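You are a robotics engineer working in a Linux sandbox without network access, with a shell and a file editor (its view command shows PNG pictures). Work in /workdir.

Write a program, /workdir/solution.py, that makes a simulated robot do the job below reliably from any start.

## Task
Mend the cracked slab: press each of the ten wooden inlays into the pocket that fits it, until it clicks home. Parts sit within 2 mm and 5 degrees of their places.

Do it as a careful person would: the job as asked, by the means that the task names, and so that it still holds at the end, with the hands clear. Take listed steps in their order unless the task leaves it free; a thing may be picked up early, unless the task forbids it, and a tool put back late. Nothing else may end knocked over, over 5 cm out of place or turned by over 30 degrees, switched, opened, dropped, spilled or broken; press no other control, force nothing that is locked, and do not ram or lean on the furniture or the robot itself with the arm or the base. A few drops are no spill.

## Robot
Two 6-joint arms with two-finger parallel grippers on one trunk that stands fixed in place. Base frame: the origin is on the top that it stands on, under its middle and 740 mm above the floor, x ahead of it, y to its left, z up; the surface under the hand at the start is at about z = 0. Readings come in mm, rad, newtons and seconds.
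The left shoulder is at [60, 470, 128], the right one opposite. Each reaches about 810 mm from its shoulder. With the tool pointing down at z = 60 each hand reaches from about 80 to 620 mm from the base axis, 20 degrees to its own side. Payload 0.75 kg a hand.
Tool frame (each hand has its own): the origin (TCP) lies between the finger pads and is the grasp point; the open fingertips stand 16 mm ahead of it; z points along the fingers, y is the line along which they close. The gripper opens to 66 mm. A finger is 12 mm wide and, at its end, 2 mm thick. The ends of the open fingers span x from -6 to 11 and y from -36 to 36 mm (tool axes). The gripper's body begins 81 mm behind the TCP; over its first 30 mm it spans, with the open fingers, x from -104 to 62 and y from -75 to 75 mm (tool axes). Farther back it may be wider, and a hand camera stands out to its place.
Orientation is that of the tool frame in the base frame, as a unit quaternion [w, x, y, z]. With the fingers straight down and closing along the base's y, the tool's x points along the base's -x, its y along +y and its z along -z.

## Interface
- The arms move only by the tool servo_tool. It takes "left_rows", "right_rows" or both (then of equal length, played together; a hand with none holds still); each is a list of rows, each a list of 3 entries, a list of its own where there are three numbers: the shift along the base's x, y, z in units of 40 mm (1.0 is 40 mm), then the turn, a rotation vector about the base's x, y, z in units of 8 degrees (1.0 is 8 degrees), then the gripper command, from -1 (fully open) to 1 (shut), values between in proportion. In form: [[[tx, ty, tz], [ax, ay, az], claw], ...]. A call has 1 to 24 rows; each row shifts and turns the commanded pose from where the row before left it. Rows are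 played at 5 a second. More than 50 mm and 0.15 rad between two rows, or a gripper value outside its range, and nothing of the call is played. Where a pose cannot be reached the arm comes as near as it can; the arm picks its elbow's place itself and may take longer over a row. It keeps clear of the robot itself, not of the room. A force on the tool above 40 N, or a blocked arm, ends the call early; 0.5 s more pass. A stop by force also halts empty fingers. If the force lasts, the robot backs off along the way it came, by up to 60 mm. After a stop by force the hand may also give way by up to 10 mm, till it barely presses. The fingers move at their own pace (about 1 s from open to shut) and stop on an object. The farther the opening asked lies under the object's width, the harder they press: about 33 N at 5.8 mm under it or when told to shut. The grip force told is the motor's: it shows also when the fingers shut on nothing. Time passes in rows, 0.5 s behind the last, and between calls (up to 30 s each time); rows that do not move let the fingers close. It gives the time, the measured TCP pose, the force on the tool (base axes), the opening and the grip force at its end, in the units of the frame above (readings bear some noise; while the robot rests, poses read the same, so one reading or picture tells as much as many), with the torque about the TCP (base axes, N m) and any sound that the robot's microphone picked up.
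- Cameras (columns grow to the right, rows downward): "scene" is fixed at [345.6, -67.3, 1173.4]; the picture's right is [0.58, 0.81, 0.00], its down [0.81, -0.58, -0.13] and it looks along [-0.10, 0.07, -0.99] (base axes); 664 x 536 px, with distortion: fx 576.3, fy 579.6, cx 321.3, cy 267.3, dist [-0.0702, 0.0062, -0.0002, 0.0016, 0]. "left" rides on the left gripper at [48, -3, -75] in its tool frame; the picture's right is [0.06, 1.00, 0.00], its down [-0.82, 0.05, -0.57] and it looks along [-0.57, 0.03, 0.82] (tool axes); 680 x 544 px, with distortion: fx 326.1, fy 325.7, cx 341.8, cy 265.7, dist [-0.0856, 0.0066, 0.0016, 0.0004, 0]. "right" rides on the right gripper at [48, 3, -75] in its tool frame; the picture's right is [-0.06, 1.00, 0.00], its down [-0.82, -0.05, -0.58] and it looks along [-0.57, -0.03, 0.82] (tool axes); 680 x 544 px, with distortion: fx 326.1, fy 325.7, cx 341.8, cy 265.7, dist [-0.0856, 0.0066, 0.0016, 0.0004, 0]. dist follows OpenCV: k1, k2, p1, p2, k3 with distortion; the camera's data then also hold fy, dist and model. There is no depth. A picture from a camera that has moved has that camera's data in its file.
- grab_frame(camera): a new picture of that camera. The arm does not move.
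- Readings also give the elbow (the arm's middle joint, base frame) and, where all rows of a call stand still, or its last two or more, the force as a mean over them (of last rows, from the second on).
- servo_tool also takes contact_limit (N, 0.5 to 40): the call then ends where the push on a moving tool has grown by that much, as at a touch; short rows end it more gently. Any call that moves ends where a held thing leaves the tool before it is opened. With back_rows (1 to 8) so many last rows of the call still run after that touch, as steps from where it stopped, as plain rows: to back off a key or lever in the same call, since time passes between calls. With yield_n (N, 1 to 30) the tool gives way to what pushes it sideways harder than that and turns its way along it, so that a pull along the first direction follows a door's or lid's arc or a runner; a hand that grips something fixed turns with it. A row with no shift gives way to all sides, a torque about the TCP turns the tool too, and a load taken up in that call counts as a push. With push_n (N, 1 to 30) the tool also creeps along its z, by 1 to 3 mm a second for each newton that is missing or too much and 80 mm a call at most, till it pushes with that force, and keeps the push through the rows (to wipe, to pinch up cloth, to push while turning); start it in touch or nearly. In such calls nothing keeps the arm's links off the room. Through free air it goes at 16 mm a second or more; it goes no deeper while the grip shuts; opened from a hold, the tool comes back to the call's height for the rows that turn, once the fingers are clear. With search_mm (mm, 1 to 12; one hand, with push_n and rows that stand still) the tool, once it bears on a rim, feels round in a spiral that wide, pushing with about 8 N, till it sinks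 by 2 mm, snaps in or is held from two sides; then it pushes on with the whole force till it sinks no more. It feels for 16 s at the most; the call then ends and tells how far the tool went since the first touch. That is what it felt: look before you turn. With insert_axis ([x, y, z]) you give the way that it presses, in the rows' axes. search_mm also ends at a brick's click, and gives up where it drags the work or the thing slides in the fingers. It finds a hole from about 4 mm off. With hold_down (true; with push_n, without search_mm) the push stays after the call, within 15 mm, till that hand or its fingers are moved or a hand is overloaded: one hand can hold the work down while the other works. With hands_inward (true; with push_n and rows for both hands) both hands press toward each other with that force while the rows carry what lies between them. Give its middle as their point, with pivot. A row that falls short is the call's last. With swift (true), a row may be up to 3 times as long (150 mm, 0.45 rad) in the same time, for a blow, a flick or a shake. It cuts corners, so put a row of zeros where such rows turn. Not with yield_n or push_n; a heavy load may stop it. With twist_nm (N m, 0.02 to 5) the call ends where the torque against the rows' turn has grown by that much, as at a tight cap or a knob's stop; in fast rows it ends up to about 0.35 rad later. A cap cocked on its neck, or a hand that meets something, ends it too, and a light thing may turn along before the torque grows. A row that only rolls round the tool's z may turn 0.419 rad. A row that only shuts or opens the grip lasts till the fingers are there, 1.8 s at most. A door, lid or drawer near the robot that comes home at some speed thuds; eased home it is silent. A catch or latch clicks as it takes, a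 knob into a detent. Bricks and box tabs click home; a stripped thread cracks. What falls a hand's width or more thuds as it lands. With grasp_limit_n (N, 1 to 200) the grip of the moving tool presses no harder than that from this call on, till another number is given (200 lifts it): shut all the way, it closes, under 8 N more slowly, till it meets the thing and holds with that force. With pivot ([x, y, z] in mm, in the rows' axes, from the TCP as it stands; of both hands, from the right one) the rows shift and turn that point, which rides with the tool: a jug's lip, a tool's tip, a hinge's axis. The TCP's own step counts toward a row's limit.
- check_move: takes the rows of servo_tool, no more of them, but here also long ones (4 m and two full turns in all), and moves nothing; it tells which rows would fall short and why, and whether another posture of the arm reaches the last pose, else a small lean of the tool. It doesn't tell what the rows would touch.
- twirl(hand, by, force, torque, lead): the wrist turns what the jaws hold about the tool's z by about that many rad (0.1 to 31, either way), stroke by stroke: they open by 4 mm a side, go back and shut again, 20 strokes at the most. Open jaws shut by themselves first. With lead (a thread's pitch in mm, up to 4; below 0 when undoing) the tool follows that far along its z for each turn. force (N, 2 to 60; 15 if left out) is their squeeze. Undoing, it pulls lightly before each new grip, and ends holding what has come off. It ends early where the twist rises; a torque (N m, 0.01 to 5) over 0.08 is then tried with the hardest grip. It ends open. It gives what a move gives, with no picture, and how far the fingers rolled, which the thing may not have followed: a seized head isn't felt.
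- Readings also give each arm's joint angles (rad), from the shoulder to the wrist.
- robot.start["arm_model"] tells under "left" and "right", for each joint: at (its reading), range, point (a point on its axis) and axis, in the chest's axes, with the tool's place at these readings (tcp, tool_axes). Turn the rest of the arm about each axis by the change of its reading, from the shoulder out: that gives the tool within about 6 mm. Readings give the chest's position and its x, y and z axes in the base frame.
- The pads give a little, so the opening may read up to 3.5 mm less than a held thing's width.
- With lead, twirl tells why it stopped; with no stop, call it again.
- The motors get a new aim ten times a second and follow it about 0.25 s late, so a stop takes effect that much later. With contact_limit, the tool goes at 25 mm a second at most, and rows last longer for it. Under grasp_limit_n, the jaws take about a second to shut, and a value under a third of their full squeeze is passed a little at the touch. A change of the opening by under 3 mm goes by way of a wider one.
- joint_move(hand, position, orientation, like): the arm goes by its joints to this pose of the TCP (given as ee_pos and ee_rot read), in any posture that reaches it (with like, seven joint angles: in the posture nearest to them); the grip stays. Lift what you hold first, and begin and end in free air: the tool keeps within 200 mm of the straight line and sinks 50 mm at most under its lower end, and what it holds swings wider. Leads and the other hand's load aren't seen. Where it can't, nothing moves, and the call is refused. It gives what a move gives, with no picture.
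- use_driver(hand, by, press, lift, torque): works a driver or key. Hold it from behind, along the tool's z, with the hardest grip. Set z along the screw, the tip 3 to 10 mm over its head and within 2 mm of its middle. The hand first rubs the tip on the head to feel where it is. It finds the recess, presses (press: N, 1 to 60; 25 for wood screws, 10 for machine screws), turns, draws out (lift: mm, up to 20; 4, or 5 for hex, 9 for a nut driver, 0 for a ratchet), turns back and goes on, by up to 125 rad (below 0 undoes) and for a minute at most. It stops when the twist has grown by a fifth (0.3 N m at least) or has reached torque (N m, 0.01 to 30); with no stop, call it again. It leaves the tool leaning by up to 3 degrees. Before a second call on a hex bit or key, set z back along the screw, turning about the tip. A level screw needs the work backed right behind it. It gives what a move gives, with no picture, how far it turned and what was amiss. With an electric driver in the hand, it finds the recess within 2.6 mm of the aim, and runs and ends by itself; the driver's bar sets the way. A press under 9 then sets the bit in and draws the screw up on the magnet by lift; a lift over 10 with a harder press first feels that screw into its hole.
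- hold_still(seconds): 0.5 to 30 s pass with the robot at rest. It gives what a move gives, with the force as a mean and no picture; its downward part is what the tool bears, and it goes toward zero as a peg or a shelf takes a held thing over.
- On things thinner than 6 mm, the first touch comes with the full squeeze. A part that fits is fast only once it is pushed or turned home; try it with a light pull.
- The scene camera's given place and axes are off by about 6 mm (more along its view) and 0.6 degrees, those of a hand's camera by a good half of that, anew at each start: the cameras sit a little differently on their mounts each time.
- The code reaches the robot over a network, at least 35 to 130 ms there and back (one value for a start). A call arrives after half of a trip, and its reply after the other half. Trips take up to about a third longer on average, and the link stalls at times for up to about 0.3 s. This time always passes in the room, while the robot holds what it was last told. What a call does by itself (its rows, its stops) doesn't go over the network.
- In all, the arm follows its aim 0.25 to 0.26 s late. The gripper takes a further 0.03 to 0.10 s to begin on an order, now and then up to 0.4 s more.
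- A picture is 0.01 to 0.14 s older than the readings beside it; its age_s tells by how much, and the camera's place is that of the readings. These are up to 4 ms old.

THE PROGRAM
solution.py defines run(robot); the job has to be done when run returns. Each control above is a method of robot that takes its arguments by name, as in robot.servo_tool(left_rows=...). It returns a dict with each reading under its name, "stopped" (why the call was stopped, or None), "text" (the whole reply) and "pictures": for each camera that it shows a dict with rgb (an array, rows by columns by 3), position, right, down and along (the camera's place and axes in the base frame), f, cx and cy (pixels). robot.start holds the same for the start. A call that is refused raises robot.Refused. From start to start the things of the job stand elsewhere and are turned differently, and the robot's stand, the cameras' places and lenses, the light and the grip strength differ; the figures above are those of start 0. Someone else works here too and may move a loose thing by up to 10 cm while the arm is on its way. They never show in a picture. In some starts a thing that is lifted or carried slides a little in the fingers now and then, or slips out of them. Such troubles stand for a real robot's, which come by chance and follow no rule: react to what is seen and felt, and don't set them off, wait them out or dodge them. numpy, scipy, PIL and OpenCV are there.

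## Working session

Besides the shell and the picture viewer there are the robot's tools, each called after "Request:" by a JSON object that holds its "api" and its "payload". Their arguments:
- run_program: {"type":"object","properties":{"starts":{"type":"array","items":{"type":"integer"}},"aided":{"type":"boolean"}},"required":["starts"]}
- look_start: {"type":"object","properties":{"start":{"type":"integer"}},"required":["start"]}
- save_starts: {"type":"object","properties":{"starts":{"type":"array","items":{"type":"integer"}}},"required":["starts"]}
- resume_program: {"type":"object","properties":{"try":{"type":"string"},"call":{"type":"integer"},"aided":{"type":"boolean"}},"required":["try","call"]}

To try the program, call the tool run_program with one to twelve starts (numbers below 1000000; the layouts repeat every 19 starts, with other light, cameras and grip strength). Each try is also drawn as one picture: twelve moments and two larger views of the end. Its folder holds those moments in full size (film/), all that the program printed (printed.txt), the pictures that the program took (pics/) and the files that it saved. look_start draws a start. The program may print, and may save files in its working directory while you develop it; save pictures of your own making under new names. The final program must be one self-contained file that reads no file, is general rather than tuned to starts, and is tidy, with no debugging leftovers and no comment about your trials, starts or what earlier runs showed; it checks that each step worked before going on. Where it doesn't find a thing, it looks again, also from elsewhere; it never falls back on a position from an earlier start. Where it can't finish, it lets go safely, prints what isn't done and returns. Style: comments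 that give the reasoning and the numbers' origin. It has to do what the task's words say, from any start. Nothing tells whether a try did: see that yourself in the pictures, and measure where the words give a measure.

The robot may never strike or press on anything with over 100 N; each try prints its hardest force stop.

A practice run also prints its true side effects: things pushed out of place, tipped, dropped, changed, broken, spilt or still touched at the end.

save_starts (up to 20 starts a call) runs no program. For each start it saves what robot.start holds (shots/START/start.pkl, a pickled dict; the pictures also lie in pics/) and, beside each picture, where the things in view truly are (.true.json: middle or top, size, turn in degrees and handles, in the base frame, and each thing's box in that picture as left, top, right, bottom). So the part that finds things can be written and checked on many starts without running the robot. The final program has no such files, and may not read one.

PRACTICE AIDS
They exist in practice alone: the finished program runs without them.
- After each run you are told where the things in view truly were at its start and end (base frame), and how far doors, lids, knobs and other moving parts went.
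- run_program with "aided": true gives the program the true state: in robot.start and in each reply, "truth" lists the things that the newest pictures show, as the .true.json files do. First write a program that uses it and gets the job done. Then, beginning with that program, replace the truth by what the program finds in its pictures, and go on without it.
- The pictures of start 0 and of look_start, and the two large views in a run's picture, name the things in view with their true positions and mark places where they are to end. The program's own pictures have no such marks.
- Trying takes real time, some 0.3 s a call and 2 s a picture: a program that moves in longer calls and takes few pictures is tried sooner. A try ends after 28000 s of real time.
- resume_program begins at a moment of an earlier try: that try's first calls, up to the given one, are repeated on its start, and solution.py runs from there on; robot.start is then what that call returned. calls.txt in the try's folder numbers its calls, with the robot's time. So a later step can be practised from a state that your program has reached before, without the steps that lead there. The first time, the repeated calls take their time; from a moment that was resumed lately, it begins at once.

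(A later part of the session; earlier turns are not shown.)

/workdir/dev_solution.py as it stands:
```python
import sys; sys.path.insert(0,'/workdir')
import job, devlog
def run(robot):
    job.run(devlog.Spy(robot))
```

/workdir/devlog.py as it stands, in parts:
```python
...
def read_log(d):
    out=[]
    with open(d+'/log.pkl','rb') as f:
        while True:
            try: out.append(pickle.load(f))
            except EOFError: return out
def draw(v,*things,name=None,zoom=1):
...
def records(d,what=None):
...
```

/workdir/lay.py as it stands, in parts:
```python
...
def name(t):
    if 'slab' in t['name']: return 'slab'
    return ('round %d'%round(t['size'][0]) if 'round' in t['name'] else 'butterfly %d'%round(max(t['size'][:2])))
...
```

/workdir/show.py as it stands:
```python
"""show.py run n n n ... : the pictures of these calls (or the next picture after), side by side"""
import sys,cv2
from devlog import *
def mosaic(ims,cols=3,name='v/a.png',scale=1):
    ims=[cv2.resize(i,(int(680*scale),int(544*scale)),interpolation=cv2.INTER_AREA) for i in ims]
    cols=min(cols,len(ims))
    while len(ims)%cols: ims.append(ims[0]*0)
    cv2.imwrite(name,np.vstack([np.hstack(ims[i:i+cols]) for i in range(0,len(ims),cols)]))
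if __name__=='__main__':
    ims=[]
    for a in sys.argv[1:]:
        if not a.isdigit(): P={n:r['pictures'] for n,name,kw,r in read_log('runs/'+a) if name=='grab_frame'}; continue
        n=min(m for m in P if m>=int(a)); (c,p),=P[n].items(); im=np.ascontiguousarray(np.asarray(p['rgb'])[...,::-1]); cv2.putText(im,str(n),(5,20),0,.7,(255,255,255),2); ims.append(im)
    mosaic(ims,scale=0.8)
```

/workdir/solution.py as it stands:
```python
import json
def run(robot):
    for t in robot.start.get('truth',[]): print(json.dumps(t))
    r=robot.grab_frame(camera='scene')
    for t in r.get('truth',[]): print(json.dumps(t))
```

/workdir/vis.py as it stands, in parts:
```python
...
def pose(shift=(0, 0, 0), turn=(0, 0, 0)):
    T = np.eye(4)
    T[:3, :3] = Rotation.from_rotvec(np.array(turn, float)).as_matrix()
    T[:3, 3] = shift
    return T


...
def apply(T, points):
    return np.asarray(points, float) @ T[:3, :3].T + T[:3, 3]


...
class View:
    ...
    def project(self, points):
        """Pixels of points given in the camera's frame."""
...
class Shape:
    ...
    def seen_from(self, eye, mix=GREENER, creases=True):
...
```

```bash
cd /workdir && cp dev_solution.py solution.py
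```

```text
(no output)
```

Request:
{"api": "run_program", "payload": {"starts": [106,109,107], "aided": true}}

```text
start 106: the program ran to its end; ended at 1138 s after 605 calls; force stops 0; side effects: none; picture: runs/022_start106/film.png
truly, at the start (base frame, mm): butterfly inlay middle [495.0, -445.0, 11.0], turned -52.0 degrees; butterfly inlay middle [152.0, 184.0, 11.0], turned 65.0 degrees; butterfly inlay middle [539.0, 408.0, 11.0], turned -46.0 degrees; butterfly inlay middle [241.0, -196.0, 11.0], turned -2.0 degrees; butterfly inlay middle [154.0, 315.0, 11.0], turned -129.0 degrees; butterfly inlay middle [641.0, -142.0, 11.0], turned -137.0 degrees; butterfly inlay middle [274.0, 270.0, 11.0], turned 69.0 degrees; round inlay middle [441.0, 363.0, 11.0], turned -25.0 degrees; round inlay middle [183.0, -224.0, 11.0], turned 90.0 degrees; round inlay middle [385.0, -578.0, 11.0], turned 82.0 degrees; cracked slab middle [368.0, -50.0, 15.0], turned -90.0 degrees
truly, at the end (base frame, mm): 
    push 3 [ 215.7 -179.9   23.3] [-0.6  1.3  9.9] False
  set down [ 211.4 -182.4    0.     0.     0.   -60. ] [-0.5 -0.2  0.2  0.   0.1 -0.2] [-0.6  1.3  9.9]
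pick butterfly 48 right 1.0 [ 210.9 -182.6   11. ] call 542
  examine butterfly 48 1.00 196 [-0.2 -0.3  1.8 -1.1  1.2 -0.3]
  refit 0.98 223 [ 0.5  1.1 -1.3  0.6  0.5  0.1]
      settled 0 [-0.   1.2 -0.   0.4 -0.1 -0.5]
  shut 12.2 9.9
  held 1.00 112 [ 0.4 -0.2  1.2 -0.5 -0.4  0. ]
deliver butterfly 48 0.7 13.3
  still 0.98 112
  held 0.98 112 [ 0.1  0.1  0.  -0.  -0.  -0.1]
  slab 0.97 336 [ 0.2  0.   0.1 -0.2  0.1  0.1]
  still 0.91 104
  held 0.91 104 [-0. -0.  0. -0.  0.  0.]
  slab 0.92 209 [-0.3 -0.   0.1 -0.2 -0.  -0. ]
      settled 2 [ 0.1 -0.3 -0.4 -0.4 -0.3  0. ]
  hover [ 0.3 -0.5  3.4 -0.4 -0.3 -0. ]
  down [-0.4  1.1 -5.6 -0.5  0.   0.2] [1.8 3.5 1. ]
    #559 1065.9  ['heard: snap']
      push 12 [380.6 -17.2  47.3] [-5.6 -7.2 11.9] True
      push 2 [380.7 -17.2  47.4] [-4.3 -8.1  5. ] True
pick butterfly 56 right 16.2 [ 649.8 -138.    11. ] call 563
  examine butterfly 56 1.00 192 [ 0.8  0.5 -1.   1.5 -1.9 -1.4]
  refit 1.00 192 [-0.1  0.3 -0.2  1.5 -1.8  0. ]
      settled 0 [ 0.6  1.1 -0.3  0.2  0.3  0.1]
  shut 54.8 56
deliver butterfly 56 1.0 5.4
      push 3 [ 527.4 -237.7   22.1] [ 1.  -2.5  8. ] False
  set down [ 527.1 -231.1    0.     0.     0.   180. ] [ 0.2 -0.8 -0.9  0.2 -0.5  0. ] [ 1.  -2.5  8. ]
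pick butterfly 56 right 0.0 [ 527.4 -231.8   11. ] call 575
  examine butterfly 56 0.97 225 [ 0.2  0.1 -1.7  0.3 -0.2 -0. ]
  refit 0.98 195 [ 0.3 -1.1  0.4 -0.5 -0.3  0.1]
      unsettled [-0.9  0.4  0.2 -0.1  0.3  0.9]
  shut 9.6 8.3
  held 1.00 106 [-0.1 -0.1  0.6 -0.2 -0.5 -0. ]
deliver butterfly 56 0.0 13.9
  still 0.94 100
  held 0.94 100 [-0.  0.  0.  0.  0. -0.]
  slab 0.96 266 [-0.  -0.9  0.   0.   0.   0. ]
  still 0.98 104
  held 0.98 104 [-0. -0.  0.  0.  0.  0.]
  slab 0.82 149 [-0.2 -0.  -0.   0.  -0.1  0.1]
      settled 4 [-0.1  0.5  0.9 -0.1 -0.3  0.2]
  hover [-0.  -0.4  2.1  0.1  0.3 -0.2]
  down [ 1.3  0.8 -1.3  0.4 -0.2  0. ] [-0.1  0.3  9.1]
      push 6 [ 385.2 -121.4   58.4] [-1.7 -0.3  7.3] False
    #600 1129.9 stopped in row 2 (right hand): it sank and bears again, or is held from two sides; the commanded pose is now the measured one ['heard: snap']
      push 12 search_mm [ 384.3 -121.8   47.4] [ 0.1 -0.1  1.9] True
  searched [  0.1   0.3 -12.5   0.4  -0.2   0.1]
      push 2 [ 384.3 -121.8   47.4] [ 0.9 -0.1  6.3] True
All ten inlays are home.

start 109: the program ran to its end; ended at 573 s after 354 calls; force stops 0; side effects: none; picture: runs/022_start109/film.png
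truly, at the start (base frame, mm): butterfly inlay middle [429.0, -340.0, 11.0], turned 1.0 degrees; butterfly inlay middle [220.0, 437.0, 11.0], turned 112.0 degrees; butterfly inlay middle [457.0, 403.0, 11.0], turned 8.0 degrees; butterfly inlay middle [266.0, -248.0, 11.0], turned 34.0 degrees; butterfly inlay middle [367.0, 365.0, 11.0], turned 5.0 degrees; butterfly inlay middle [139.0, -316.0, 11.0], turned 108.0 degrees; butterfly inlay middle [168.0, 355.0, 11.0], turned 31.0 degrees; round inlay middle [76.0, 121.0, 11.0], turned -5.0 degrees; round inlay middle [211.0, -50.0, 11.0], turned 37.0 degrees; round inlay middle [521.0, -361.0, 11.0], turned 1.0 degrees; cracked slab middle [368.0, 50.0, 15.0], turned -90.0 degrees
truly, at the end (base frame, mm): butterfly inlay middle [373.0, 234.0, 29.0], turned -90.0 degrees; butterfly inlay middle [357.0, 179.0, 29.0], turned 90.0 degrees; butterfly inlay middle [364.0, 125.0, 29.0], turned -90.0 degrees; butterfly inlay middle [365.0, 73.0, 29.0], turned -90.0 degrees; butterfly inlay middle [381.0, 21.0, 29.0], turned 90.0 degrees; butterfly inlay middle [371.0, -31.0, 29.0], turned -90.0 degrees; butterfly inlay middle [371.0, -79.0, 29.0], turned -90.0 degrees; round inlay middle [411.0, -133.0, 29.0], turned -89.0 degrees; round inlay middle [329.0, -127.0, 29.0], turned 41.0 degrees; round inlay middle [432.0, 71.0, 29.0], turned -176.0 degrees
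-0.3 -0.4  1.  -0.6  0. ]
      unsettled [ 0.2  1.   0.9  0.2  0.1 -0.1]
  shut 14.6 16
  held 1.00 77 [ 1.1 -0.4  1.9 -1.1 -1.6 -0. ]
deliver round 16 0.0 12.5
  still 0.68 52
  held 0.94 73 [ 0.2  0.  -3.1 -0.1  5.4 -0. ]
  slab 0.87 263 [-0.6  0.2 -0.4  0.1  0.1  0.2]
  still 0.99 77
  held 0.99 77 [ 0.  0. -0.  0. -0.  0.]
  slab 0.87 199 [-0.2  0.1  0.2  0.4 -0.2 -0.1]
      settled 3 [ 0.2 -0.2  1.1 -0.2 -0.8  0.2]
  hover [ 0.7  0.   1.9  0.2 -0.8 -0.2]
  down [-1.5  0.1 -2.5  0.1  0.4 -0.1] [ 6.6 -6.1  2.4]
      push 6 [425.5  65.6  59.1] [ 4.7 -4.3  7.9] False
      push 12 search_mm [423.7  67.5  56. ] [-4.4  6.4  9. ] False
  searched [-2.1 -0.2 -6.1  0.4  2.9  0.9]
      push 12 [423.8  66.7  55.8] [-0.5  2.7 15. ] False
      push 12 [424.   66.2  55.9] [-0.1  2.5 13.9] False
      push 20 [426.2  64.4  53.8] [ 0.7  0.1 20.6] False
      push 2 [423.9  65.7  54.2] [-1.   3.9  6.1] False
  still 0.50 24
  held 1.00 55 [ 1.4 -0.1  3.3 -0.  -0.8  0. ]
  no click [-1.9  1.3 -4.6  0.5  2.5  0.8]
Trying again: the round 16 does not go into its pocket
  scene slab 0.93 [-0.2 -0.2 -1.8  0.   0.  -0.1]
survey []
deliver round 16 0.5 12.6
  still 0.85 69
  held 0.85 69 [-0.  -0.   0.  -0.   0.1  0. ]
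  slab 0.87 232 [ 0.9  0.6  0.8 -0.  -0.  -0.1]
  still 0.81 66
  held 0.81 66 [-0.  -0.   0.  -0.   0.1  0. ]
  slab 0.83 176 [ 0.4  0.   0.6  0.1  0.  -0. ]
      settled 2 [ 0.4 -0.4  1.3  0.3 -0.4 -0.5]
  hover [0.4 0.5 1.7 0.5 0.2 0.5]
  down [-0.2 -2.2 -4.  -0.1  0.4  0.2] [-0.4  0.3  1.6]
      push 6 [428.2  66.7  54.7] [ 1.5 -1.5  9.9] False
    #334 544.8 stopped in row 2 (left hand): it sank and bears again, or is held from two sides; the commanded pose is now the measured one []
      push 12 search_mm [423.6  69.7  46.9] [ 2.7 -3.2  0.6] False
  searched [  2.3   0.3 -12.4  -1.2   1.9   0.5]
      push 12 [423.8  69.5  46.6] [-1.5  1.3 13.9] False
      push 12 [423.8  69.5  46.6] [-1.6  1.7 13.8] False
      push 20 [423.9  69.7  46.4] [-5.9  5.6 22. ] False
      push 2 [423.5  69.7  46.7] [-5.3  6.4  2.8] False
  still 0.92 61
  held 0.92 61 [ 0.1 -0.   0.  -0.  -0.  -0. ]
  no click [  2.1   0.2 -12.5  -1.4   2.5   0.5]
  slab 0.92 332 [-1.1 -0.1  0.1 -0.   0.1  0.1]
press home round 16 0.95 87 [-0.8 -0.1  1.8  0.7  0.5  0. ]
      unsettled [ 0.5 -0.1 -0.9  0.5 -0.8 -0.2]
    #351 567.1  ['heard: snap']
      push 12 [426.5  67.6  56.3] [ 1.5  0.1 14.8] True
      push 2 [426.2  68.   56.5] [-5.8  6.   2. ] True
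All ten inlays are home.

start 107: the program ran to its end; ended at 620 s after 388 calls; force stops 0; side effects: none; picture: runs/022_start107/film.png
truly, at the start (base frame, mm): butterfly inlay middle [479.0, -256.0, 11.0], turned -46.0 degrees; butterfly inlay middle [83.0, 292.0, 11.0], turned 176.0 degrees; butterfly inlay middle [416.0, 394.0, 11.0], turned 129.0 degrees; butterfly inlay middle [282.0, -271.0, 11.0], turned -170.0 degrees; butterfly inlay middle [477.0, 130.0, 11.0], turned -38.0 degrees; butterfly inlay middle [260.0, -177.0, 11.0], turned 12.0 degrees; butterfly inlay middle [552.0, 546.0, 11.0], turned -6.0 degrees; round inlay middle [280.0, 514.0, 11.0], turned 135.0 degrees; round inlay middle [85.0, 14.0, 11.0], turned -50.0 degrees; round inlay middle [442.0, -62.0, 11.0], turned 54.0 degrees; cracked slab middle [318.0, 100.0, 15.0], turned -90.0 degrees
truly, at the end (base frame, mm): butterfly inlay middle [323.0, 282.0, 29.0], turned -90.0 degrees; butterfly inlay middle [307.0, 227.0, 29.0], turned -90.0 degrees; butterfly inlay middle [315.0, 173.0, 29.0], turned 90.0 degrees; butterfly inlay middle [316.0, 121.0, 29.0], turned -90.0 degrees; butterfly inlay middle [331.0, 69.0, 29.0], turned -90.0 degrees; butterfly inlay middle [322.0, 17.0, 29.0], turned -90.0 degrees; butterfly inlay middle [321.0, -31.0, 29.0], turned 90.0 degrees; round inlay middle [361.0, -85.0, 29.0], turned -82.0 degrees; round inlay middle [279.0, -79.0, 29.0], turned -53.0 degrees; round inlay middle [383.0, 119.0, 29.0], turned -119.0 degrees; cracked slab middle [319.0, 97.0, 15.0], turned -90.0 degrees
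 butterfly 88 inf 14.0
      push 3 [163.2 -34.2  30.3] [0.8 2.1 7.8] False
  set down [162.9 -36.5   0.    0.    0.   80. ] [-0.1 -0.2  0.3 -0.1 -0.3 -0.1] [0.8 2.1 7.8]
pick butterfly 88 left 0.0 [162.9 -36.7  11. ] call 324
  examine butterfly 88 0.98 284 [-0.1 -0.4  1.6  1.2  0.5 -1.4]
  refit 0.99 240 [-0.3 -0.3 -0.3  0.9  0.7 -0. ]
      settled 2 [ 0.5  0.2  1.   0.5 -0.1 -0.5]
  shut 13.9 12.8
  held 1.00 106 [ 0.1 -0.   1.6 -0.1 -1.3  0.1]
deliver butterfly 88 0.0 12.8
  still 1.00 106
  held 1.00 106 [ 0.1  0.  -0.  -0.  -0.  -0. ]
  slab 0.99 224 [ 0.6  0.4 -0.5 -0.2  0.1 -0.1]
  still 1.00 106
  held 1.00 106 [ 0.  0. -0.  0. -0. -0.]
  slab 0.93 139 [-0.1 -0.2 -0.7 -0.4 -0.3 -0.1]
      settled 5 [ 0.4  0.7 -0.6  0.3  0.1  0.2]
  hover [-0.3 -0.8  3.6 -0.3 -0.1 -0.2]
  down [ 0.5 -0.5 -1.3 -0.5 -0.4 -0.3] [-3.9  1.1 19.8]
      push 6 [333.8 282.5  55.1] [-1.1 -1.2  2.5] False
    #347 551.5 stopped in row 2 (left hand): it sank and bears again, or is held from two sides; the commanded pose is now the measured one ['heard: snap']
      push 12 search_mm [334.6 282.3  46.5] [-1.1  0.9  2.5] True
  searched [ -0.1  -0.1 -11.7  -0.5  -0.1  -0. ]
      push 2 [334.6 282.3  46.5] [-1.4  1.2  5. ] True
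pick round 16 right 9.9 [448.1 -63.6  11. ] call 350
  examine round 16 1.00 148 [ 0.5  0.1 -1.2 -0.1 -0.7  0. ]
  refit 0.98 141 [-1.4 -0.   1.1 -0.3  0.9  0. ]
      settled 2 [-0.1  0.   0.7 -0.3  0.3 -0.3]
  shut 14.6 16
  held 0.98 85 [-0.4 -0.3 -3.  -0.3  2.4 -0. ]
deliver round 16 inf 17.8
      push 3 [193.1  13.5  35. ] [2.5 6.  6.3] False
  set down [187.1  12.2   0.    0.    0.    0. ] [ 2.3  1.2  1.1  0.4 -0.3 -0.5] [2.5 6.  6.3]
pick round 16 left 0.0 [189.6  13.5  11. ] call 369
  examine round 16 1.00 144 [-1.   0.   1.1  0.5 -0.6  0. ]
  refit 1.00 144 [-0.4 -0.4  0.3  0.2 -1.  -0. ]
      settled 0 [-1.4 -1.2  0.2  0.1  0.  -0.3]
  shut 14.6 16
  held 1.00 88 [-0.8  0.2  2.   0.6 -1.8 -0. ]
deliver round 16 0.0 12.3
  still 0.91 80
  held 0.91 80 [-0.  0.  0.  0.  0. -0.]
  slab 0.93 197 [ 0.2  0.3 -0.   0.  -0.   0.1]
  still 0.97 85
  held 0.97 85 [-0.  -0.   0.  -0.   0.1  0. ]
  slab 0.94 103 [-0.  -0.  -0.4 -0.   0.1  0. ]
      settled 0 [-0.3 -0.5 -1.3  0.2  0.  -0.1]
  hover [ 0.3  0.4  4.3 -0.2 -0.   0.1]
  down [ 0.3 -0.2 -8.  -0.1  0.1 -0. ] [ 0.  -1.7  3.1]
    #384 613.3  ['heard: snap']
      push 12 [395.3 119.4  46.1] [-1.3  1.7 13.9] True
      push 2 [395.2 119.6  46.2] [-3.8  1.5  0.8] True
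All ten inlays are home.
```

```bash
cd /workdir; grep -v "^      \|^  still\|^  slab\|^  held\|^  hover" runs/022_start106/printed.txt | cut -c1-170 | grep -n "Trying\|hunt\|identify\|press home\|no click\|^pick\|set down\|^deliver" | head -150
```

```text
12:pick round 22 right 0.0 [ 191.4 -223.    11. ] call 21
16:deliver round 22 0.0 13.9
21:pick round 16 right 1.4 [ 395.4 -577.4   11. ] call 43
25:deliver round 16 0.0 14.3
27:  no click [ -9.7   1.  -26.3   0.5   5.1  -0.2]
28:Trying again: the round 16 does not go into its pocket
31:deliver round 16 0.1 31.3
32:  set down [ 308.6 -450.     0.     0.     0.   140. ] [ 0.  -0.5 -3.2 -0.1  0.2 -0.4] [ 2.  -1.3  2.8]
33:pick round 16 right 1.2 [ 308.4 -450.6   11. ] call 81
36:  identify butterfly 40 0.66 77 [ 312.5 -451.1   19.9 -102.2   39.4  107.2]
37:  identify butterfly 56 0.57 77 [ 313.3 -450.7   28.  -102.5   39.6  107. ]
38:  identify butterfly 72 0.47 84 [ 317.  -446.8   36.2 -102.1   39.9  106.8]
39:  identify butterfly 48 0.59 79 [ 312.9 -449.3   23.9  -38.2   86.7   39.3]
40:  identify butterfly 80 0.60 100 [ 317.9 -452.7   40.6  -32.6   90.1   45.4]
41:  identify butterfly 64 0.50 80 [ 315.9 -447.9   32.1 -102.2   39.9  106.8]
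42:  identify butterfly 88 0.36 80 [ 310.1 -446.    43.9  -39.8   86.    38.2]
43:  identify round 30 0.44 63 [ 316.8 -452.3   14.9   80.1  -43.4  -17.4]
44:  identify round 16 0.60 86 [ 315.3 -452.1    8.4   55.9  103.3  114.3]
46:Trying again: the butterfly 80 is not where it was
51:hunt [ 312.3 -453.4]
54:  identify butterfly 80 0.22 66 [ 341.1 -460.1    8.2   -0.7    0.6  170.7]
55:hunt [ 504.6 -442.1]
57:hunt [ 248.9 -194.2]
59:hunt [ 649.6 -137.5]
61:hunt [157.9 186.4]
63:hunt [279.8 272.8]
64:hunt [159.2 317.4]
66:hunt [446.1 367.2]
68:hunt [543.7 412.1]
69:hunt [ 368.2 -214. ]
70:hunt [369.6 -54. ]
71:hunt [371. 106.]
72:hunt [ 110 -340]
73:hunt [ 110 -120]
74:hunt [110 120]
75:hunt [110 340]
76:hunt [ 300 -540]
77:hunt [ 300 -340]
78:hunt [300 340]
79:hunt [300 540]
80:hunt [ 490 -540]
81:hunt [ 490 -340]
82:hunt [ 490 -120]
83:hunt [490 120]
84:hunt [490 340]
85:hunt [490 540]
86:Trying again: an inlay is nowhere to be seen
89:pick butterfly 64 left 0.3 [158.8 184.6   9.8] call 160
93:deliver butterfly 64 0.0 14.2
96:pick butterfly 80 left 0.5 [543.6 412.9  11. ] call 185
100:deliver butterfly 80 0.1 13.5
103:  no click [-7.5  2.7 -8.3  0.5 11.1 -0.4]
104:Trying again: the butterfly 80 does not go into its pocket
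107:deliver butterfly 80 0.5 13.8
113:  no click [  1.1  -0.1 -13.2  -1.    0.7   0. ]
114:press home butterfly 80 0.92 146 [-0.  -1.3  0.3 -1.6 -1.3 -0.3]
116:pick round 16 right 1.7 [ 312.5 -453.5   11. ] call 238
119:  identify butterfly 56 0.54 73 [ 313.4 -451.7   27.9 -100.1   38.9  107.7]
120:  identify round 16 0.60 87 [ 315.5 -452.9    8.2   41.3  104.4  106.8]
122:Trying again: the round 16 is not where it was
125:pick round 16 right 1.7 [ 312.5 -453.5   11. ] call 249
128:  identify round 16 0.59 87 [ 316.  -453.     7.5   34.   104.6  102.8]
129:Trying again: the inlay is not where it was
132:pick round 16 right 1.7 [ 312.1 -453.5   11. ] call 256
135:  identify round 16 0.59 85 [ 310.5 -449.1    9.8   44.7  103.6  106.6]
136:Trying again: the inlay is not where it was
139:pick round 16 right 1.7 [ 312.3 -453.2   11. ] call 263
142:  identify round 16 0.60 87 [ 315.1 -451.9    8.1   -0.9  100.1   76.6]
144:Trying again: the round 16 is not where it was
147:pick round 16 right 1.7 [ 312.1 -453.3   11. ] call 273
150:  identify round 16 0.57 82 [ 310.1 -449.1    9.5   35.7  103.7  101. ]
151:Trying again: the inlay is not where it was
154:pick round 16 right 1.7 [ 312.  -453.2   11. ] call 280
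157:  identify round 16 0.60 86 [ 310.8 -449.2    8.8   41.7  103.4  105. ]
158:Trying again: the inlay is not where it was
161:pick round 16 right 1.7 [ 312.5 -453.3   11. ] call 287
164:  identify round 16 0.57 85 [ 315.6 -452.5    8.2   34.7  104.4  103. ]
165:Trying again: the inlay is not where it was
168:pick round 16 right 1.9 [ 311.5 -452.5   11. ] call 294
171:  identify round 16 0.57 82 [ 317.9 -450.8   12.5   44.5  127.3   82.2]
172:Trying again: the inlay is not where it was
175:pick round 16 right 1.9 [ 312.3 -453.4   11. ] call 303
178:  identify round 16 0.58 84 [ 311.3 -446.1   12.2   46.9  128.9   79.3]
179:Trying again: the inlay is not where it was
182:pick round 16 right 2.0 [ 312.3 -453.5   11. ] call 310
185:  identify round 16 0.55 79 [ 310.3 -460.1   11.5   12.2   74.9  103. ]
186:Trying again: the inlay is not where it was
189:pick round 16 right 2.0 [ 312.1 -453.3   11. ] call 317
192:  identify round 16 0.94 141 [ 311.6 -453.9    6.8   85.    39.6   38.6]
195:deliver round 16 10.0 5.1
196:  set down [ 308.6 -450.     0.     0.     0.    60. ] [-0.4  1.1  0.1  0.5  0.3 -0.2] [1.3 0.7 8.5]
197:pick round 16 right 2.0 [ 308.1 -448.7   11. ] call 330
201:deliver round 16 0.0 15.8
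204:pick round 30 right 1.3 [ 468.6 -459.2   11. ] call 352
206:  identify butterfly 56 0.57 94 [ 491.1 -449.4   28.8 -101.5   23.7   97.7]
207:  identify round 30 0.65 96 [ 480.1 -461.7   11.3   84.    43.5   35.6]
209:Trying again: the round 30 is not where it was
212:pick butterfly 40 left 9.0 [283.  273.3  11. ] call 361
216:deliver butterfly 40 inf 13.0
217:  set down [ 211.4   36.5    0.    -0.    -0.  -160. ] [ 1.2 -1.3 -0.7 -0.3  0.1  0.1] [ 0.  -0.4  9. ]
218:pick butterfly 40 right 0.0 [212.6  35.1  11. ] call 375
222:  identify round 30 0.27 40 [225.5  24.5  15.3  83.5 -21.6  21.7]
223:Trying again: the inlay is not where it was
226:pick butterfly 40 right 0.0 [212.1  36.7  11. ] call 386
230:deliver butterfly 40 0.0 13.7
233:pick butterfly 88 right 9.0 [ 502.8 -441.4   11. ] call 405
237:deliver butterfly 88 inf 15.4
238:  set down [211.4 -36.5   0.    0.    0.  120. ] [ 3.7 -1.1  4.2 -0.7 -0.4 -0.1] [2.  0.1 2.2]
239:pick butterfly 88 left 0.0 [215.3 -37.8  11. ] call 420
243:deliver butterfly 88 0.0 12.5
246:pick round 30 left 9.0 [446.2 367.3  11. ] call 444
250:deliver round 30 inf 14.9
251:  set down [ 235.7   36.5    0.    -0.    -0.  -120. ] [-1.3 -0.5  0.2 -0.1  0.5  0.1] [ 0.6 -0.2  7.9]
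252:pick round 30 right 0.0 [234.3  35.9  11. ] call 457
255:Trying again: the round 30 is not where it was
258:pick round 30 right 3.1 [221.3 129.4  11. ] call 467
262:deliver round 30 0.0 13.0
265:pick butterfly 72 left 9.0 [159.5 317.3  11. ] call 489
269:deliver butterfly 72 inf 15.4
270:  set down [114.3  60.8   0.    0.    0.  -60. ] [ 0.8 -1.2 -0.4 -0.1 -0.2 -0.3] [0.2 1.4 9.4]
271:pick butterfly 72 right 0.0 [115.2  59.6  11. ] call 504
275:deliver butterfly 72 0.0 13.9
278:pick butterfly 48 right 14.2 [ 248.4 -192.3   11.7] call 529
282:deliver butterfly 48 0.0 7.1
283:  set down [ 211.4 -182.4    0.     0.     0.   -60. ] [-0.5 -0.2  0.2  0.   0.1 -0.2] [-0.6  1.3  9.9]
284:pick butterfly 48 right 1.0 [ 210.9 -182.6   11. ] call 542
288:deliver butterfly 48 0.7 13.3
291:pick butterfly 56 right 16.2 [ 649.8 -138.    11. ] call 563
295:deliver butterfly 56 1.0 5.4
296:  set down [ 527.1 -231.1    0.     0.     0.   180. ] [ 0.2 -0.8 -0.9  0.2 -0.5  0. ] [ 1.  -2.5  8. ]
297:pick butterfly 56 right 0.0 [ 527.4 -231.8   11. ] call 575
301:deliver butterfly 56 0.0 13.9
```

View /workdir/runs/022_start106/film.png

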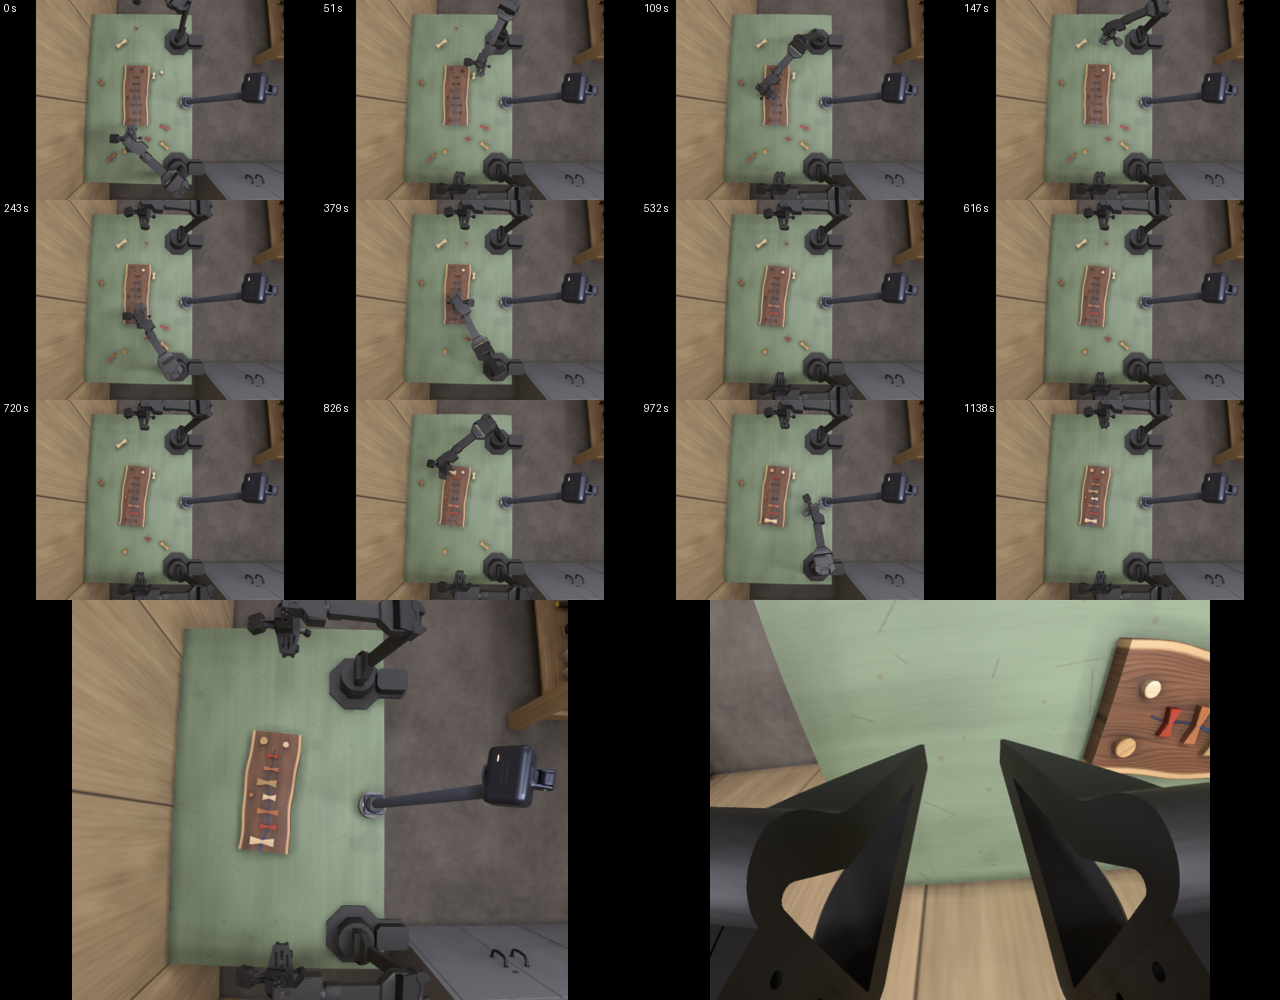

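```bash
cd /workdir && awk '/^pick round 16 right 1.4/,/^pick round 16 right 1.2/' runs/022_start106/printed.txt | cut -c1-200; awk '/^pick butterfly 80 left 0.5/,/^pick round 16 right 1.7/' runs/022_start106/printed.txt | cut -c1-200; python show.py 022_start106 50 54 56 62 68 82
```

```text
pick round 16 right 1.4 [ 395.4 -577.4   11. ] call 43
  examine round 16 1.00 80 [ 0.2  0.1 -1.6  0.  -0.  -0. ]
  refit 1.00 130 [-0.2 -0.   0.6 -0.5 -0.9 -0. ]
      settled 1 [ 1.4 -0.8 -0.4 -0.1 -0.3 -0.1]
  shut 14.2 16
  held 0.96 76 [ 0.5  0.2  0.1  0.4 -1.1 -0. ]
deliver round 16 0.0 14.3
  still 0.25 20
  held 0.58 70 [-6.9  0.2 -9.5  0.2  5.3 -0. ]
  slab 0.91 459 [ 0.6  0.2 -0.4 -0.1  0.2  0. ]
  still 0.24 29
  held 0.78 97 [-0.9 -0.8 -9.9 -0.4 -4.6 -0. ]
  slab 0.90 469 [-0.3  0.2 -0.3 -0.1  0.1  0. ]
      unsettled [ 0.2 -0.4 -1.1  3.9 -2.5 -1.7]
  hover [ 3.8 -1.   3.1 -0.3 -4.6  1.7]
  down [ 0.  -0.7 -9.1  0.1 -0.1  0.2] [ 7.2  8.5 -0.6]
      push 12 [433.4 -33.4  59.7] [4.5 4.9 7.9] False
      push 12 [435.9 -31.5  58.1] [ 3.4  4.2 10.1] False
      push 20 [439.5 -25.8  49.5] [ 4.7  6.4 16.4] False
      push 2 [438.2 -27.3  49.7] [4.3 5.  6.8] False
  still 0.21 3
  held 0.67 16 [ 5.9 -0.1  2.5  0.   0.3  0. ]
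  no click [ -9.7   1.  -26.3   0.5   5.1  -0.2]
Trying again: the round 16 does not go into its pocket
  scene slab 0.90 [-6.3 -7.7 -0.  -0.1  0.  -0.8]
survey [('b88', 505, -442), ('b48', 249, -194), ('b56', 650, -138), ('b64', 158, 186), ('b40', 280, 273), ('b72', 160, 316), ('r30', 446, 367), ('b80', 544, 412)]
deliver round 16 0.1 31.3
      push 3 [ 301.7 -445.3   44.1] [ 2.  -1.3  2.8] False
  set down [ 308.6 -450.     0.     0.     0.   140. ] [ 0.  -0.5 -3.2 -0.1  0.2 -0.4] [ 2.  -1.3  2.8]
pick round 16 right 1.2 [ 308.4 -450.6   11. ] call 81
pick butterfly 80 left 0.5 [543.6 412.9  11. ] call 185
  examine butterfly 80 1.00 210 [ 0.1  0.3 -0.2  0.9  0.3 -0.4]
  refit 1.00 299 [ 0.3  0.3 -0.1  0.4 -0.2  0. ]
      settled 1 [ 0.3  0.9 -0.3  0.2 -0.1  0.4]
  shut 10.4 9.6
  held 1.00 84 [ 2.6 -0.   1.  -0.2 -0.9 -0.1]
deliver butterfly 80 0.1 13.5
  still 0.57 48
  held 0.99 133 [-2.   0.6 -5.5 -0.   1.3  0.1]
  slab 0.87 501 [ 0.4 -0.4 -0.3  0.  -0.   0.1]
  still 0.97 131
  held 0.97 131 [ 0.  0.  0. -0. -0. -0.]
  slab 0.83 394 [-0.1  0.1  0.1  0.1 -0.1 -0. ]
      settled 2 [ 0.  -0.   0.8  0.1 -0.5 -0.1]
  hover [ 0.3  0.1  2.1  0.1 -0.5  0.1]
  down [-1.9 -0.  -4.   0.6  0.2 -0.1] [ 2.1 -3.9  4.1]
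      push 6 [364.1  22.1  60.6] [ 1.9 -4.2  8.3] False
      push 12 search_mm [364.   20.8  53.7] [-13.   13.   11.9] False
  searched [ -1.6   1.8 -11.7   0.4  -0.2  -1. ]
      push 12 [364.3  20.8  53.5] [-10.4   8.9  14.6] False
      push 12 [364.5  20.8  53.5] [-10.7  10.1  14. ] False
      push 20 [367.2  19.3  51.2] [-7.6  4.3 20.8] False
      push 2 [367.1  19.4  51.6] [-7.8  7.1  4.4] False
  still 0.44 44
  held 0.93 122 [-2.6 -0.6  5.5 -0.2 11.1  0.5]
  no click [-7.5  2.7 -8.3  0.5 11.1 -0.4]
Trying again: the butterfly 80 does not go into its pocket
  scene slab 0.89 [15.4 13.   1.3  0.4 -0.7 -4.6]
survey [('b40', 283, 273), ('b88', 503, -442), ('b48', 248, -192), ('b56', 650, -138), ('b72', 158, 315), ('r30', 445, 367), ('b40', 176, 289), ('b56', 748, 349), ('r16', 747, 397), ('b40', 748, 539),
deliver butterfly 80 0.5 13.8
  still 0.34 45
  held 0.98 128 [-5.9  0.2 -0.6  0.6 14.5 -0.3]
  slab 0.79 379 [ 0.2  0.5 -0.1  0.1  0.1 -0.1]
  still 0.88 115
  held 0.88 115 [ 0.   0.   0.   0.1 -0.2  0. ]
  slab 0.71 334 [ 0.4  0.1 -0.1  0.2 -0.   0.2]
      settled 3 [-0.7  0.4  0.3  0.6  0.   0.3]
  hover [ 0.7 -0.7  2.7 -0.6 -0.1 -0.3]
  down [ 2.2  0.6 -1.3 -0.5 -0.8  0.2] [ 0.3 -1.   4.2]
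      push 6 [387.8  35.5  58.4] [-1.4  1.4  5.9] False
    #226 440.7 stopped in row 2 (left hand): it sank and bears again, or is held from two sides; the commanded pose is now the measured one []
      push 12 search_mm [388.4  35.3  48.2] [ 1.6 -3.7  4.8] False
  searched [  1.1  -0.1 -13.4  -0.7   1.    0. ]
    #227 442.5  ['heard: snap']
      push 12 [388.3  35.5  48. ] [-3.1  2.7 14.1] True
    #228 443.7  ['heard: pop']
      push 2 [388.2  35.5  48.2] [-2.4  3.9  1.2] False
  still 0.82 82
  held 0.82 82 [-0.   0.   0.1  0.   0.1 -0. ]
  no click [  1.1  -0.1 -13.2  -1.    0.7   0. ]
  slab 0.86 532 [-0.3  0.  -0.1 -0.  -0.  -0.2]
press home butterfly 80 0.92 146 [-0.  -1.3  0.3 -1.6 -1.3 -0.3]
      settled 0 [-0.6  0.1 -2.6  0.3  0.3 -0.1]
    #236 453.8  ['heard: snap']
      push 2 [388.8  37.   56.4] [-2.   2.9  4.6] True
pick round 16 right 1.7 [ 312.5 -453.5   11. ] call 238
```

View /workdir/v/a.png

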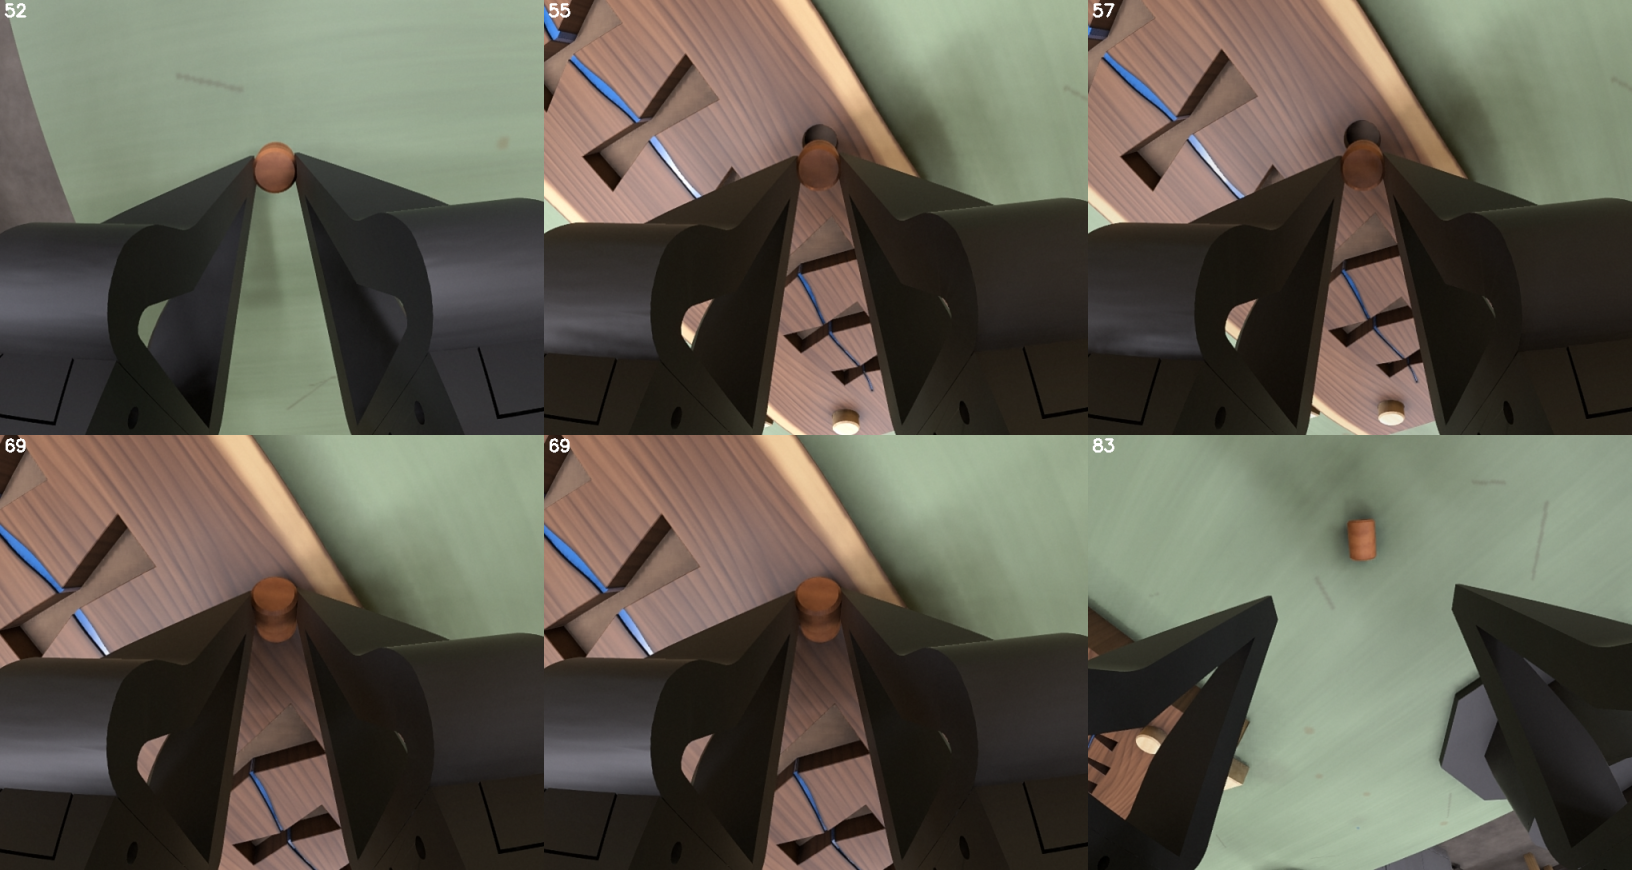

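```bash
cd /workdir && cat > t7.py <<'EOF'
from devlog import *
from job import *
import sys
d='runs/'+sys.argv[1]
L={n:r for n,name,kw,r in read_log(d)}
print(L[55]['truth'] if len(sys.argv)>2 else '')
EOF
python t7.py 022_start106 x | cut -c1-1500; cat t5.py t6.py
```

```text
[{'name': 'butterfly inlay', 'centre': [495.0, -445.0, 11.0], 'size': [31.0, 88.0, 22.0], 'yaw': -52.0, 'tilt': 0, 'foot_top_z': [0.0, 22.0]}, {'name': 'butterfly inlay', 'centre': [152.0, 184.0, 11.0], 'size': [27.0, 64.0, 22.0], 'yaw': 65.0, 'tilt': 0, 'foot_top_z': [0.0, 22.0]}, {'name': 'butterfly inlay', 'centre': [539.0, 408.0, 11.0], 'size': [23.0, 80.0, 22.0], 'yaw': -46.0, 'tilt': 0, 'foot_top_z': [0.0, 22.0]}, {'name': 'butterfly inlay', 'centre': [241.0, -196.0, 11.0], 'size': [24.0, 48.0, 22.0], 'yaw': -2.0, 'tilt': 0, 'foot_top_z': [0.0, 22.0]}, {'name': 'butterfly inlay', 'centre': [154.0, 315.0, 11.0], 'size': [30.0, 72.0, 22.0], 'yaw': -129.0, 'tilt': 0, 'foot_top_z': [0.0, 22.0]}, {'name': 'butterfly inlay', 'centre': [641.0, -142.0, 11.0], 'size': [20.0, 56.0, 22.0], 'yaw': -137.0, 'tilt': 0, 'foot_top_z': [0.0, 22.0]}, {'name': 'butterfly inlay', 'centre': [274.0, 270.0, 11.0], 'size': [19.0, 40.0, 22.0], 'yaw': 69.0, 'tilt': 0, 'foot_top_z': [0.0, 22.0]}, {'name': 'round inlay', 'centre': [441.0, 363.0, 11.0], 'size': [30.0, 30.0, 22.0], 'yaw': -25.0, 'tilt': 0, 'foot_top_z': [0.0, 22.0]}, {'name': 'round inlay', 'centre': [328.0, -226.0, 29.0], 'size': [22.0, 22.0, 22.0], 'yaw': 96.0, 'tilt': 0, 'foot_top_z': [18.0, 40.0]}, {'name': 'round inlay', 'centre': [430.0, -31.0, 56.0], 'size': [16.0, 16.0, 22.0], 'yaw': -41.0, 'tilt': 2, 'foot_top_z': [45.0, 68.0]}, {'name': 'cracked slab', 'centre': [368.0, -50.0, 15.0], 'size': [440.0, 196.0, 30.0], 'yaw': -90
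from job import *
from devlog import *
L=read_log('runs/014_start0')
P={n:r['pictures'] for n,name,kw,r in L if name=='grab_frame'}
S=states('runs/014_start0')
ns=sorted(S); ims=[]
def show(v,scene=False):
    im=v.rgb[...,::-1].astype('u1').copy(); im[v.odd>0]=(255,0,255)
    ims.append(cv2.resize(im[140:412,170:510],None,fx=2,fy=2,interpolation=cv2.INTER_NEAREST) if scene else im)
KN={k.name[0]+k.name[-2:]:k for k in KINDS}
for n,f in ((20,''),(155,'b64 b80 b48 r22 b56'),(248,'b64 b80 b48 r22 b56 r16 b72'),(316,'b64 b80 b48 r22 b56 r16 b72 b40 b88')):
    job=pickle.loads(S[min(m for m in ns if m>=min(n,ns[-1]))]); v=View(P[n]['scene']); job.room.seated=[KN[k] for k in f.split()]; job.find_slab(v)
    known=[Piece(k,job.room.slab@seat(k),1,True) for k in job.room.seated]+job.room.loose
    print(n,find_strays(v,job.room.slab,known))
    if n==155: show(v,1)
for r in records('runs/014_start0',['held']):
    v=r['view']; 
    if r['mix']==GREENER: continue
    v.blocked|=SHAPES[r['kind']].cover(v,r['fit'].T,8)
    seated=r['seated']+[KN['r16']]*(r['n']>190)+[KN['b40']]*(r['n']>280)
    slab=v.camera@fit_slab(v,r['slab'],seated,spread(5,1),reach=20).T
    t=time.time(); st=find_strays(v,slab,[Piece(k,slab@seat(k),1,True) for k in seated]); print(r['n'],st,'%.1f'%(time.time()-t))
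    if r['n'] in(83,108,171,243,251): show(v)
cv2.imwrite('v/a.png',np.vstack([np.hstack(ims[:3]),np.hstack(ims[3:])]))
from job import *
from devlog import *
import re
start,out=pickle.load(open('runs/017_start0/map.pkl','rb'))
class R: pass
r=R(); r.start=start; A=Arm(r,'right')
ax=A.chain.points[0]; res={}
for az,yaw,lean,op,rs,tools,text in out:
    m=re.search(r"row (\d+): ([^;]*); short by ([\d.]+)",text); i=int(m[1])-1
    T=between(tools[i],tools[i-1],float(m[3])/8)
    p=apply(T,np.concatenate([finger_points(op),BODY])); rr=np.linalg.norm(p[:,:2]-ax[:2],axis=1)
    g=rr-np.interp(p[:,2],[20,65,110],[120,100,82])
    res.setdefault((lean,op),[]).append('%d@%d'%(g.min(),p[g.argmin(),2]))
for k,v in res.items(): print(k,*v)
```

```bash
cd /workdir && cat > th.py <<'EOF'
"""in-hand fits against the truth: th.py run [calls to draw]"""
from devlog import *
from job import *
import sys
d='runs/'+sys.argv[1]; want=list(map(int,sys.argv[2:]))
L={n:r for n,name,kw,r in read_log(d)}
def true_of(n,kind):
    T=L[n].get('truth') or []
    for t in T:
        if 'inlay' in t['name'] and abs(max(t['size'][:2])-kind.length)<1.5 and (t['name'][0]==kind.name[0]): return t
def to_true(n,slab):
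    for m in range(n,-1,-1):
      for t in (L.get(m,{}).get('truth') or []):
        if 'slab' in t['name']: return pose((*t['centre'][:2],30),(0,0,(t['yaw']+90)*DEG))@inv(slab)
ims=[]
for r in records(d,['held']):
    v,k,n=r['view'],r['kind'],r['n']; t=true_of(n,k); T=to_true(n,r['slab'])@v.camera@r['fit'].T
    moved=six(inv(r['prior'])@r['fit'].T)/U
    if t and (np.abs(moved).max()>2 and not r['over_table'] or n in want):
        print(n,k.name,'%.2f %d'%(r['fit'].share,r['fit'].count),'moved',moved,'err',(T@MIDDLE)[:3,3]-t['centre'],'tilt %.0f true %d'%(np.degrees(np.arccos(T[2,2])),t['tilt']))
    if n in want:
        E=lambda T:(T,SHAPES[k].seen_from(inv(T)[:3,3]))
        im=draw(v,E(r['prior']),E(r['fit'].T),zoom=4); c=(v.project(apply(r['prior'],MIDDLE[:3,3]))*4).astype(int)
        ims.append(im[c[1]-240:c[1]+240,c[0]-240:c[0]+240])
if ims:
    while len(ims)%3: ims.append(ims[0]*0)
    cv2.imwrite('v/a.png',np.vstack([np.hstack(ims[i:i+3]) for i in range(0,len(ims),3)]))
EOF
python th.py 022_start106 52 55 57 69; python th.py 022_start109;  python th.py 022_start107
```

```text
52 round 16 0.96 76 moved [ 0.5  0.2  0.1  0.4 -1.1 -0. ] err [-1.9 -0.8 -0.2] tilt 1 true 0
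55 round 16 0.58 70 moved [-6.9  0.2 -9.5  0.2  5.3 -0. ] err [ 2.2  3.5 -9. ] tilt 2 true 2
57 round 16 0.78 97 moved [-0.9 -0.8 -9.9 -0.4 -4.6 -0. ] err [  1.5   4.8 -19.1] tilt 5 true 5
69 round 16 0.67 16 moved [ 5.9 -0.1  2.5  0.   0.3  0. ] err [  1.3   4.6 -20.7] tilt 5 true 40
197 butterfly 80 0.99 133 moved [-2.   0.6 -5.5 -0.   1.3  0.1] err [-1.8 -1.1 -3.6] tilt 3 true 5
209 butterfly 80 0.93 122 moved [-2.6 -0.6  5.5 -0.2 11.1  0.5] err [ 1.4 -2.2 -2.3] tilt 11 true 9
218 butterfly 80 0.98 128 moved [-5.9  0.2 -0.6  0.6 14.5 -0.3] err [-1.2  0.5 -0.5] tilt 15 true 16
305 round 16 0.94 73 moved [ 0.2  0.  -3.1 -0.1  5.4 -0. ] err [-2.3  0.7 -2.7] tilt 4 true 3
318 round 16 1.00 55 moved [ 1.4 -0.1  3.3 -0.  -0.8  0. ] err [-2.3  0.5 -4.5] tilt 3 true 1
31 butterfly 64 0.99 131 moved [-1.2 -0.2  2.1  0.2 -0.6  0.5] err [-0.2  0.3  0.3] tilt 1 true 1
104 butterfly 40 1.00 99 moved [-0.8 -0.   0.6  0.1  2.8 -0. ] err [-1.6 -0.5 -0.1] tilt 4 true 4
226 round 30 0.90 99 moved [-4.   0.1  7.8  0.3 20.9 -0. ] err [ 0.1 -3.4  0.2] tilt 25 true 27
```

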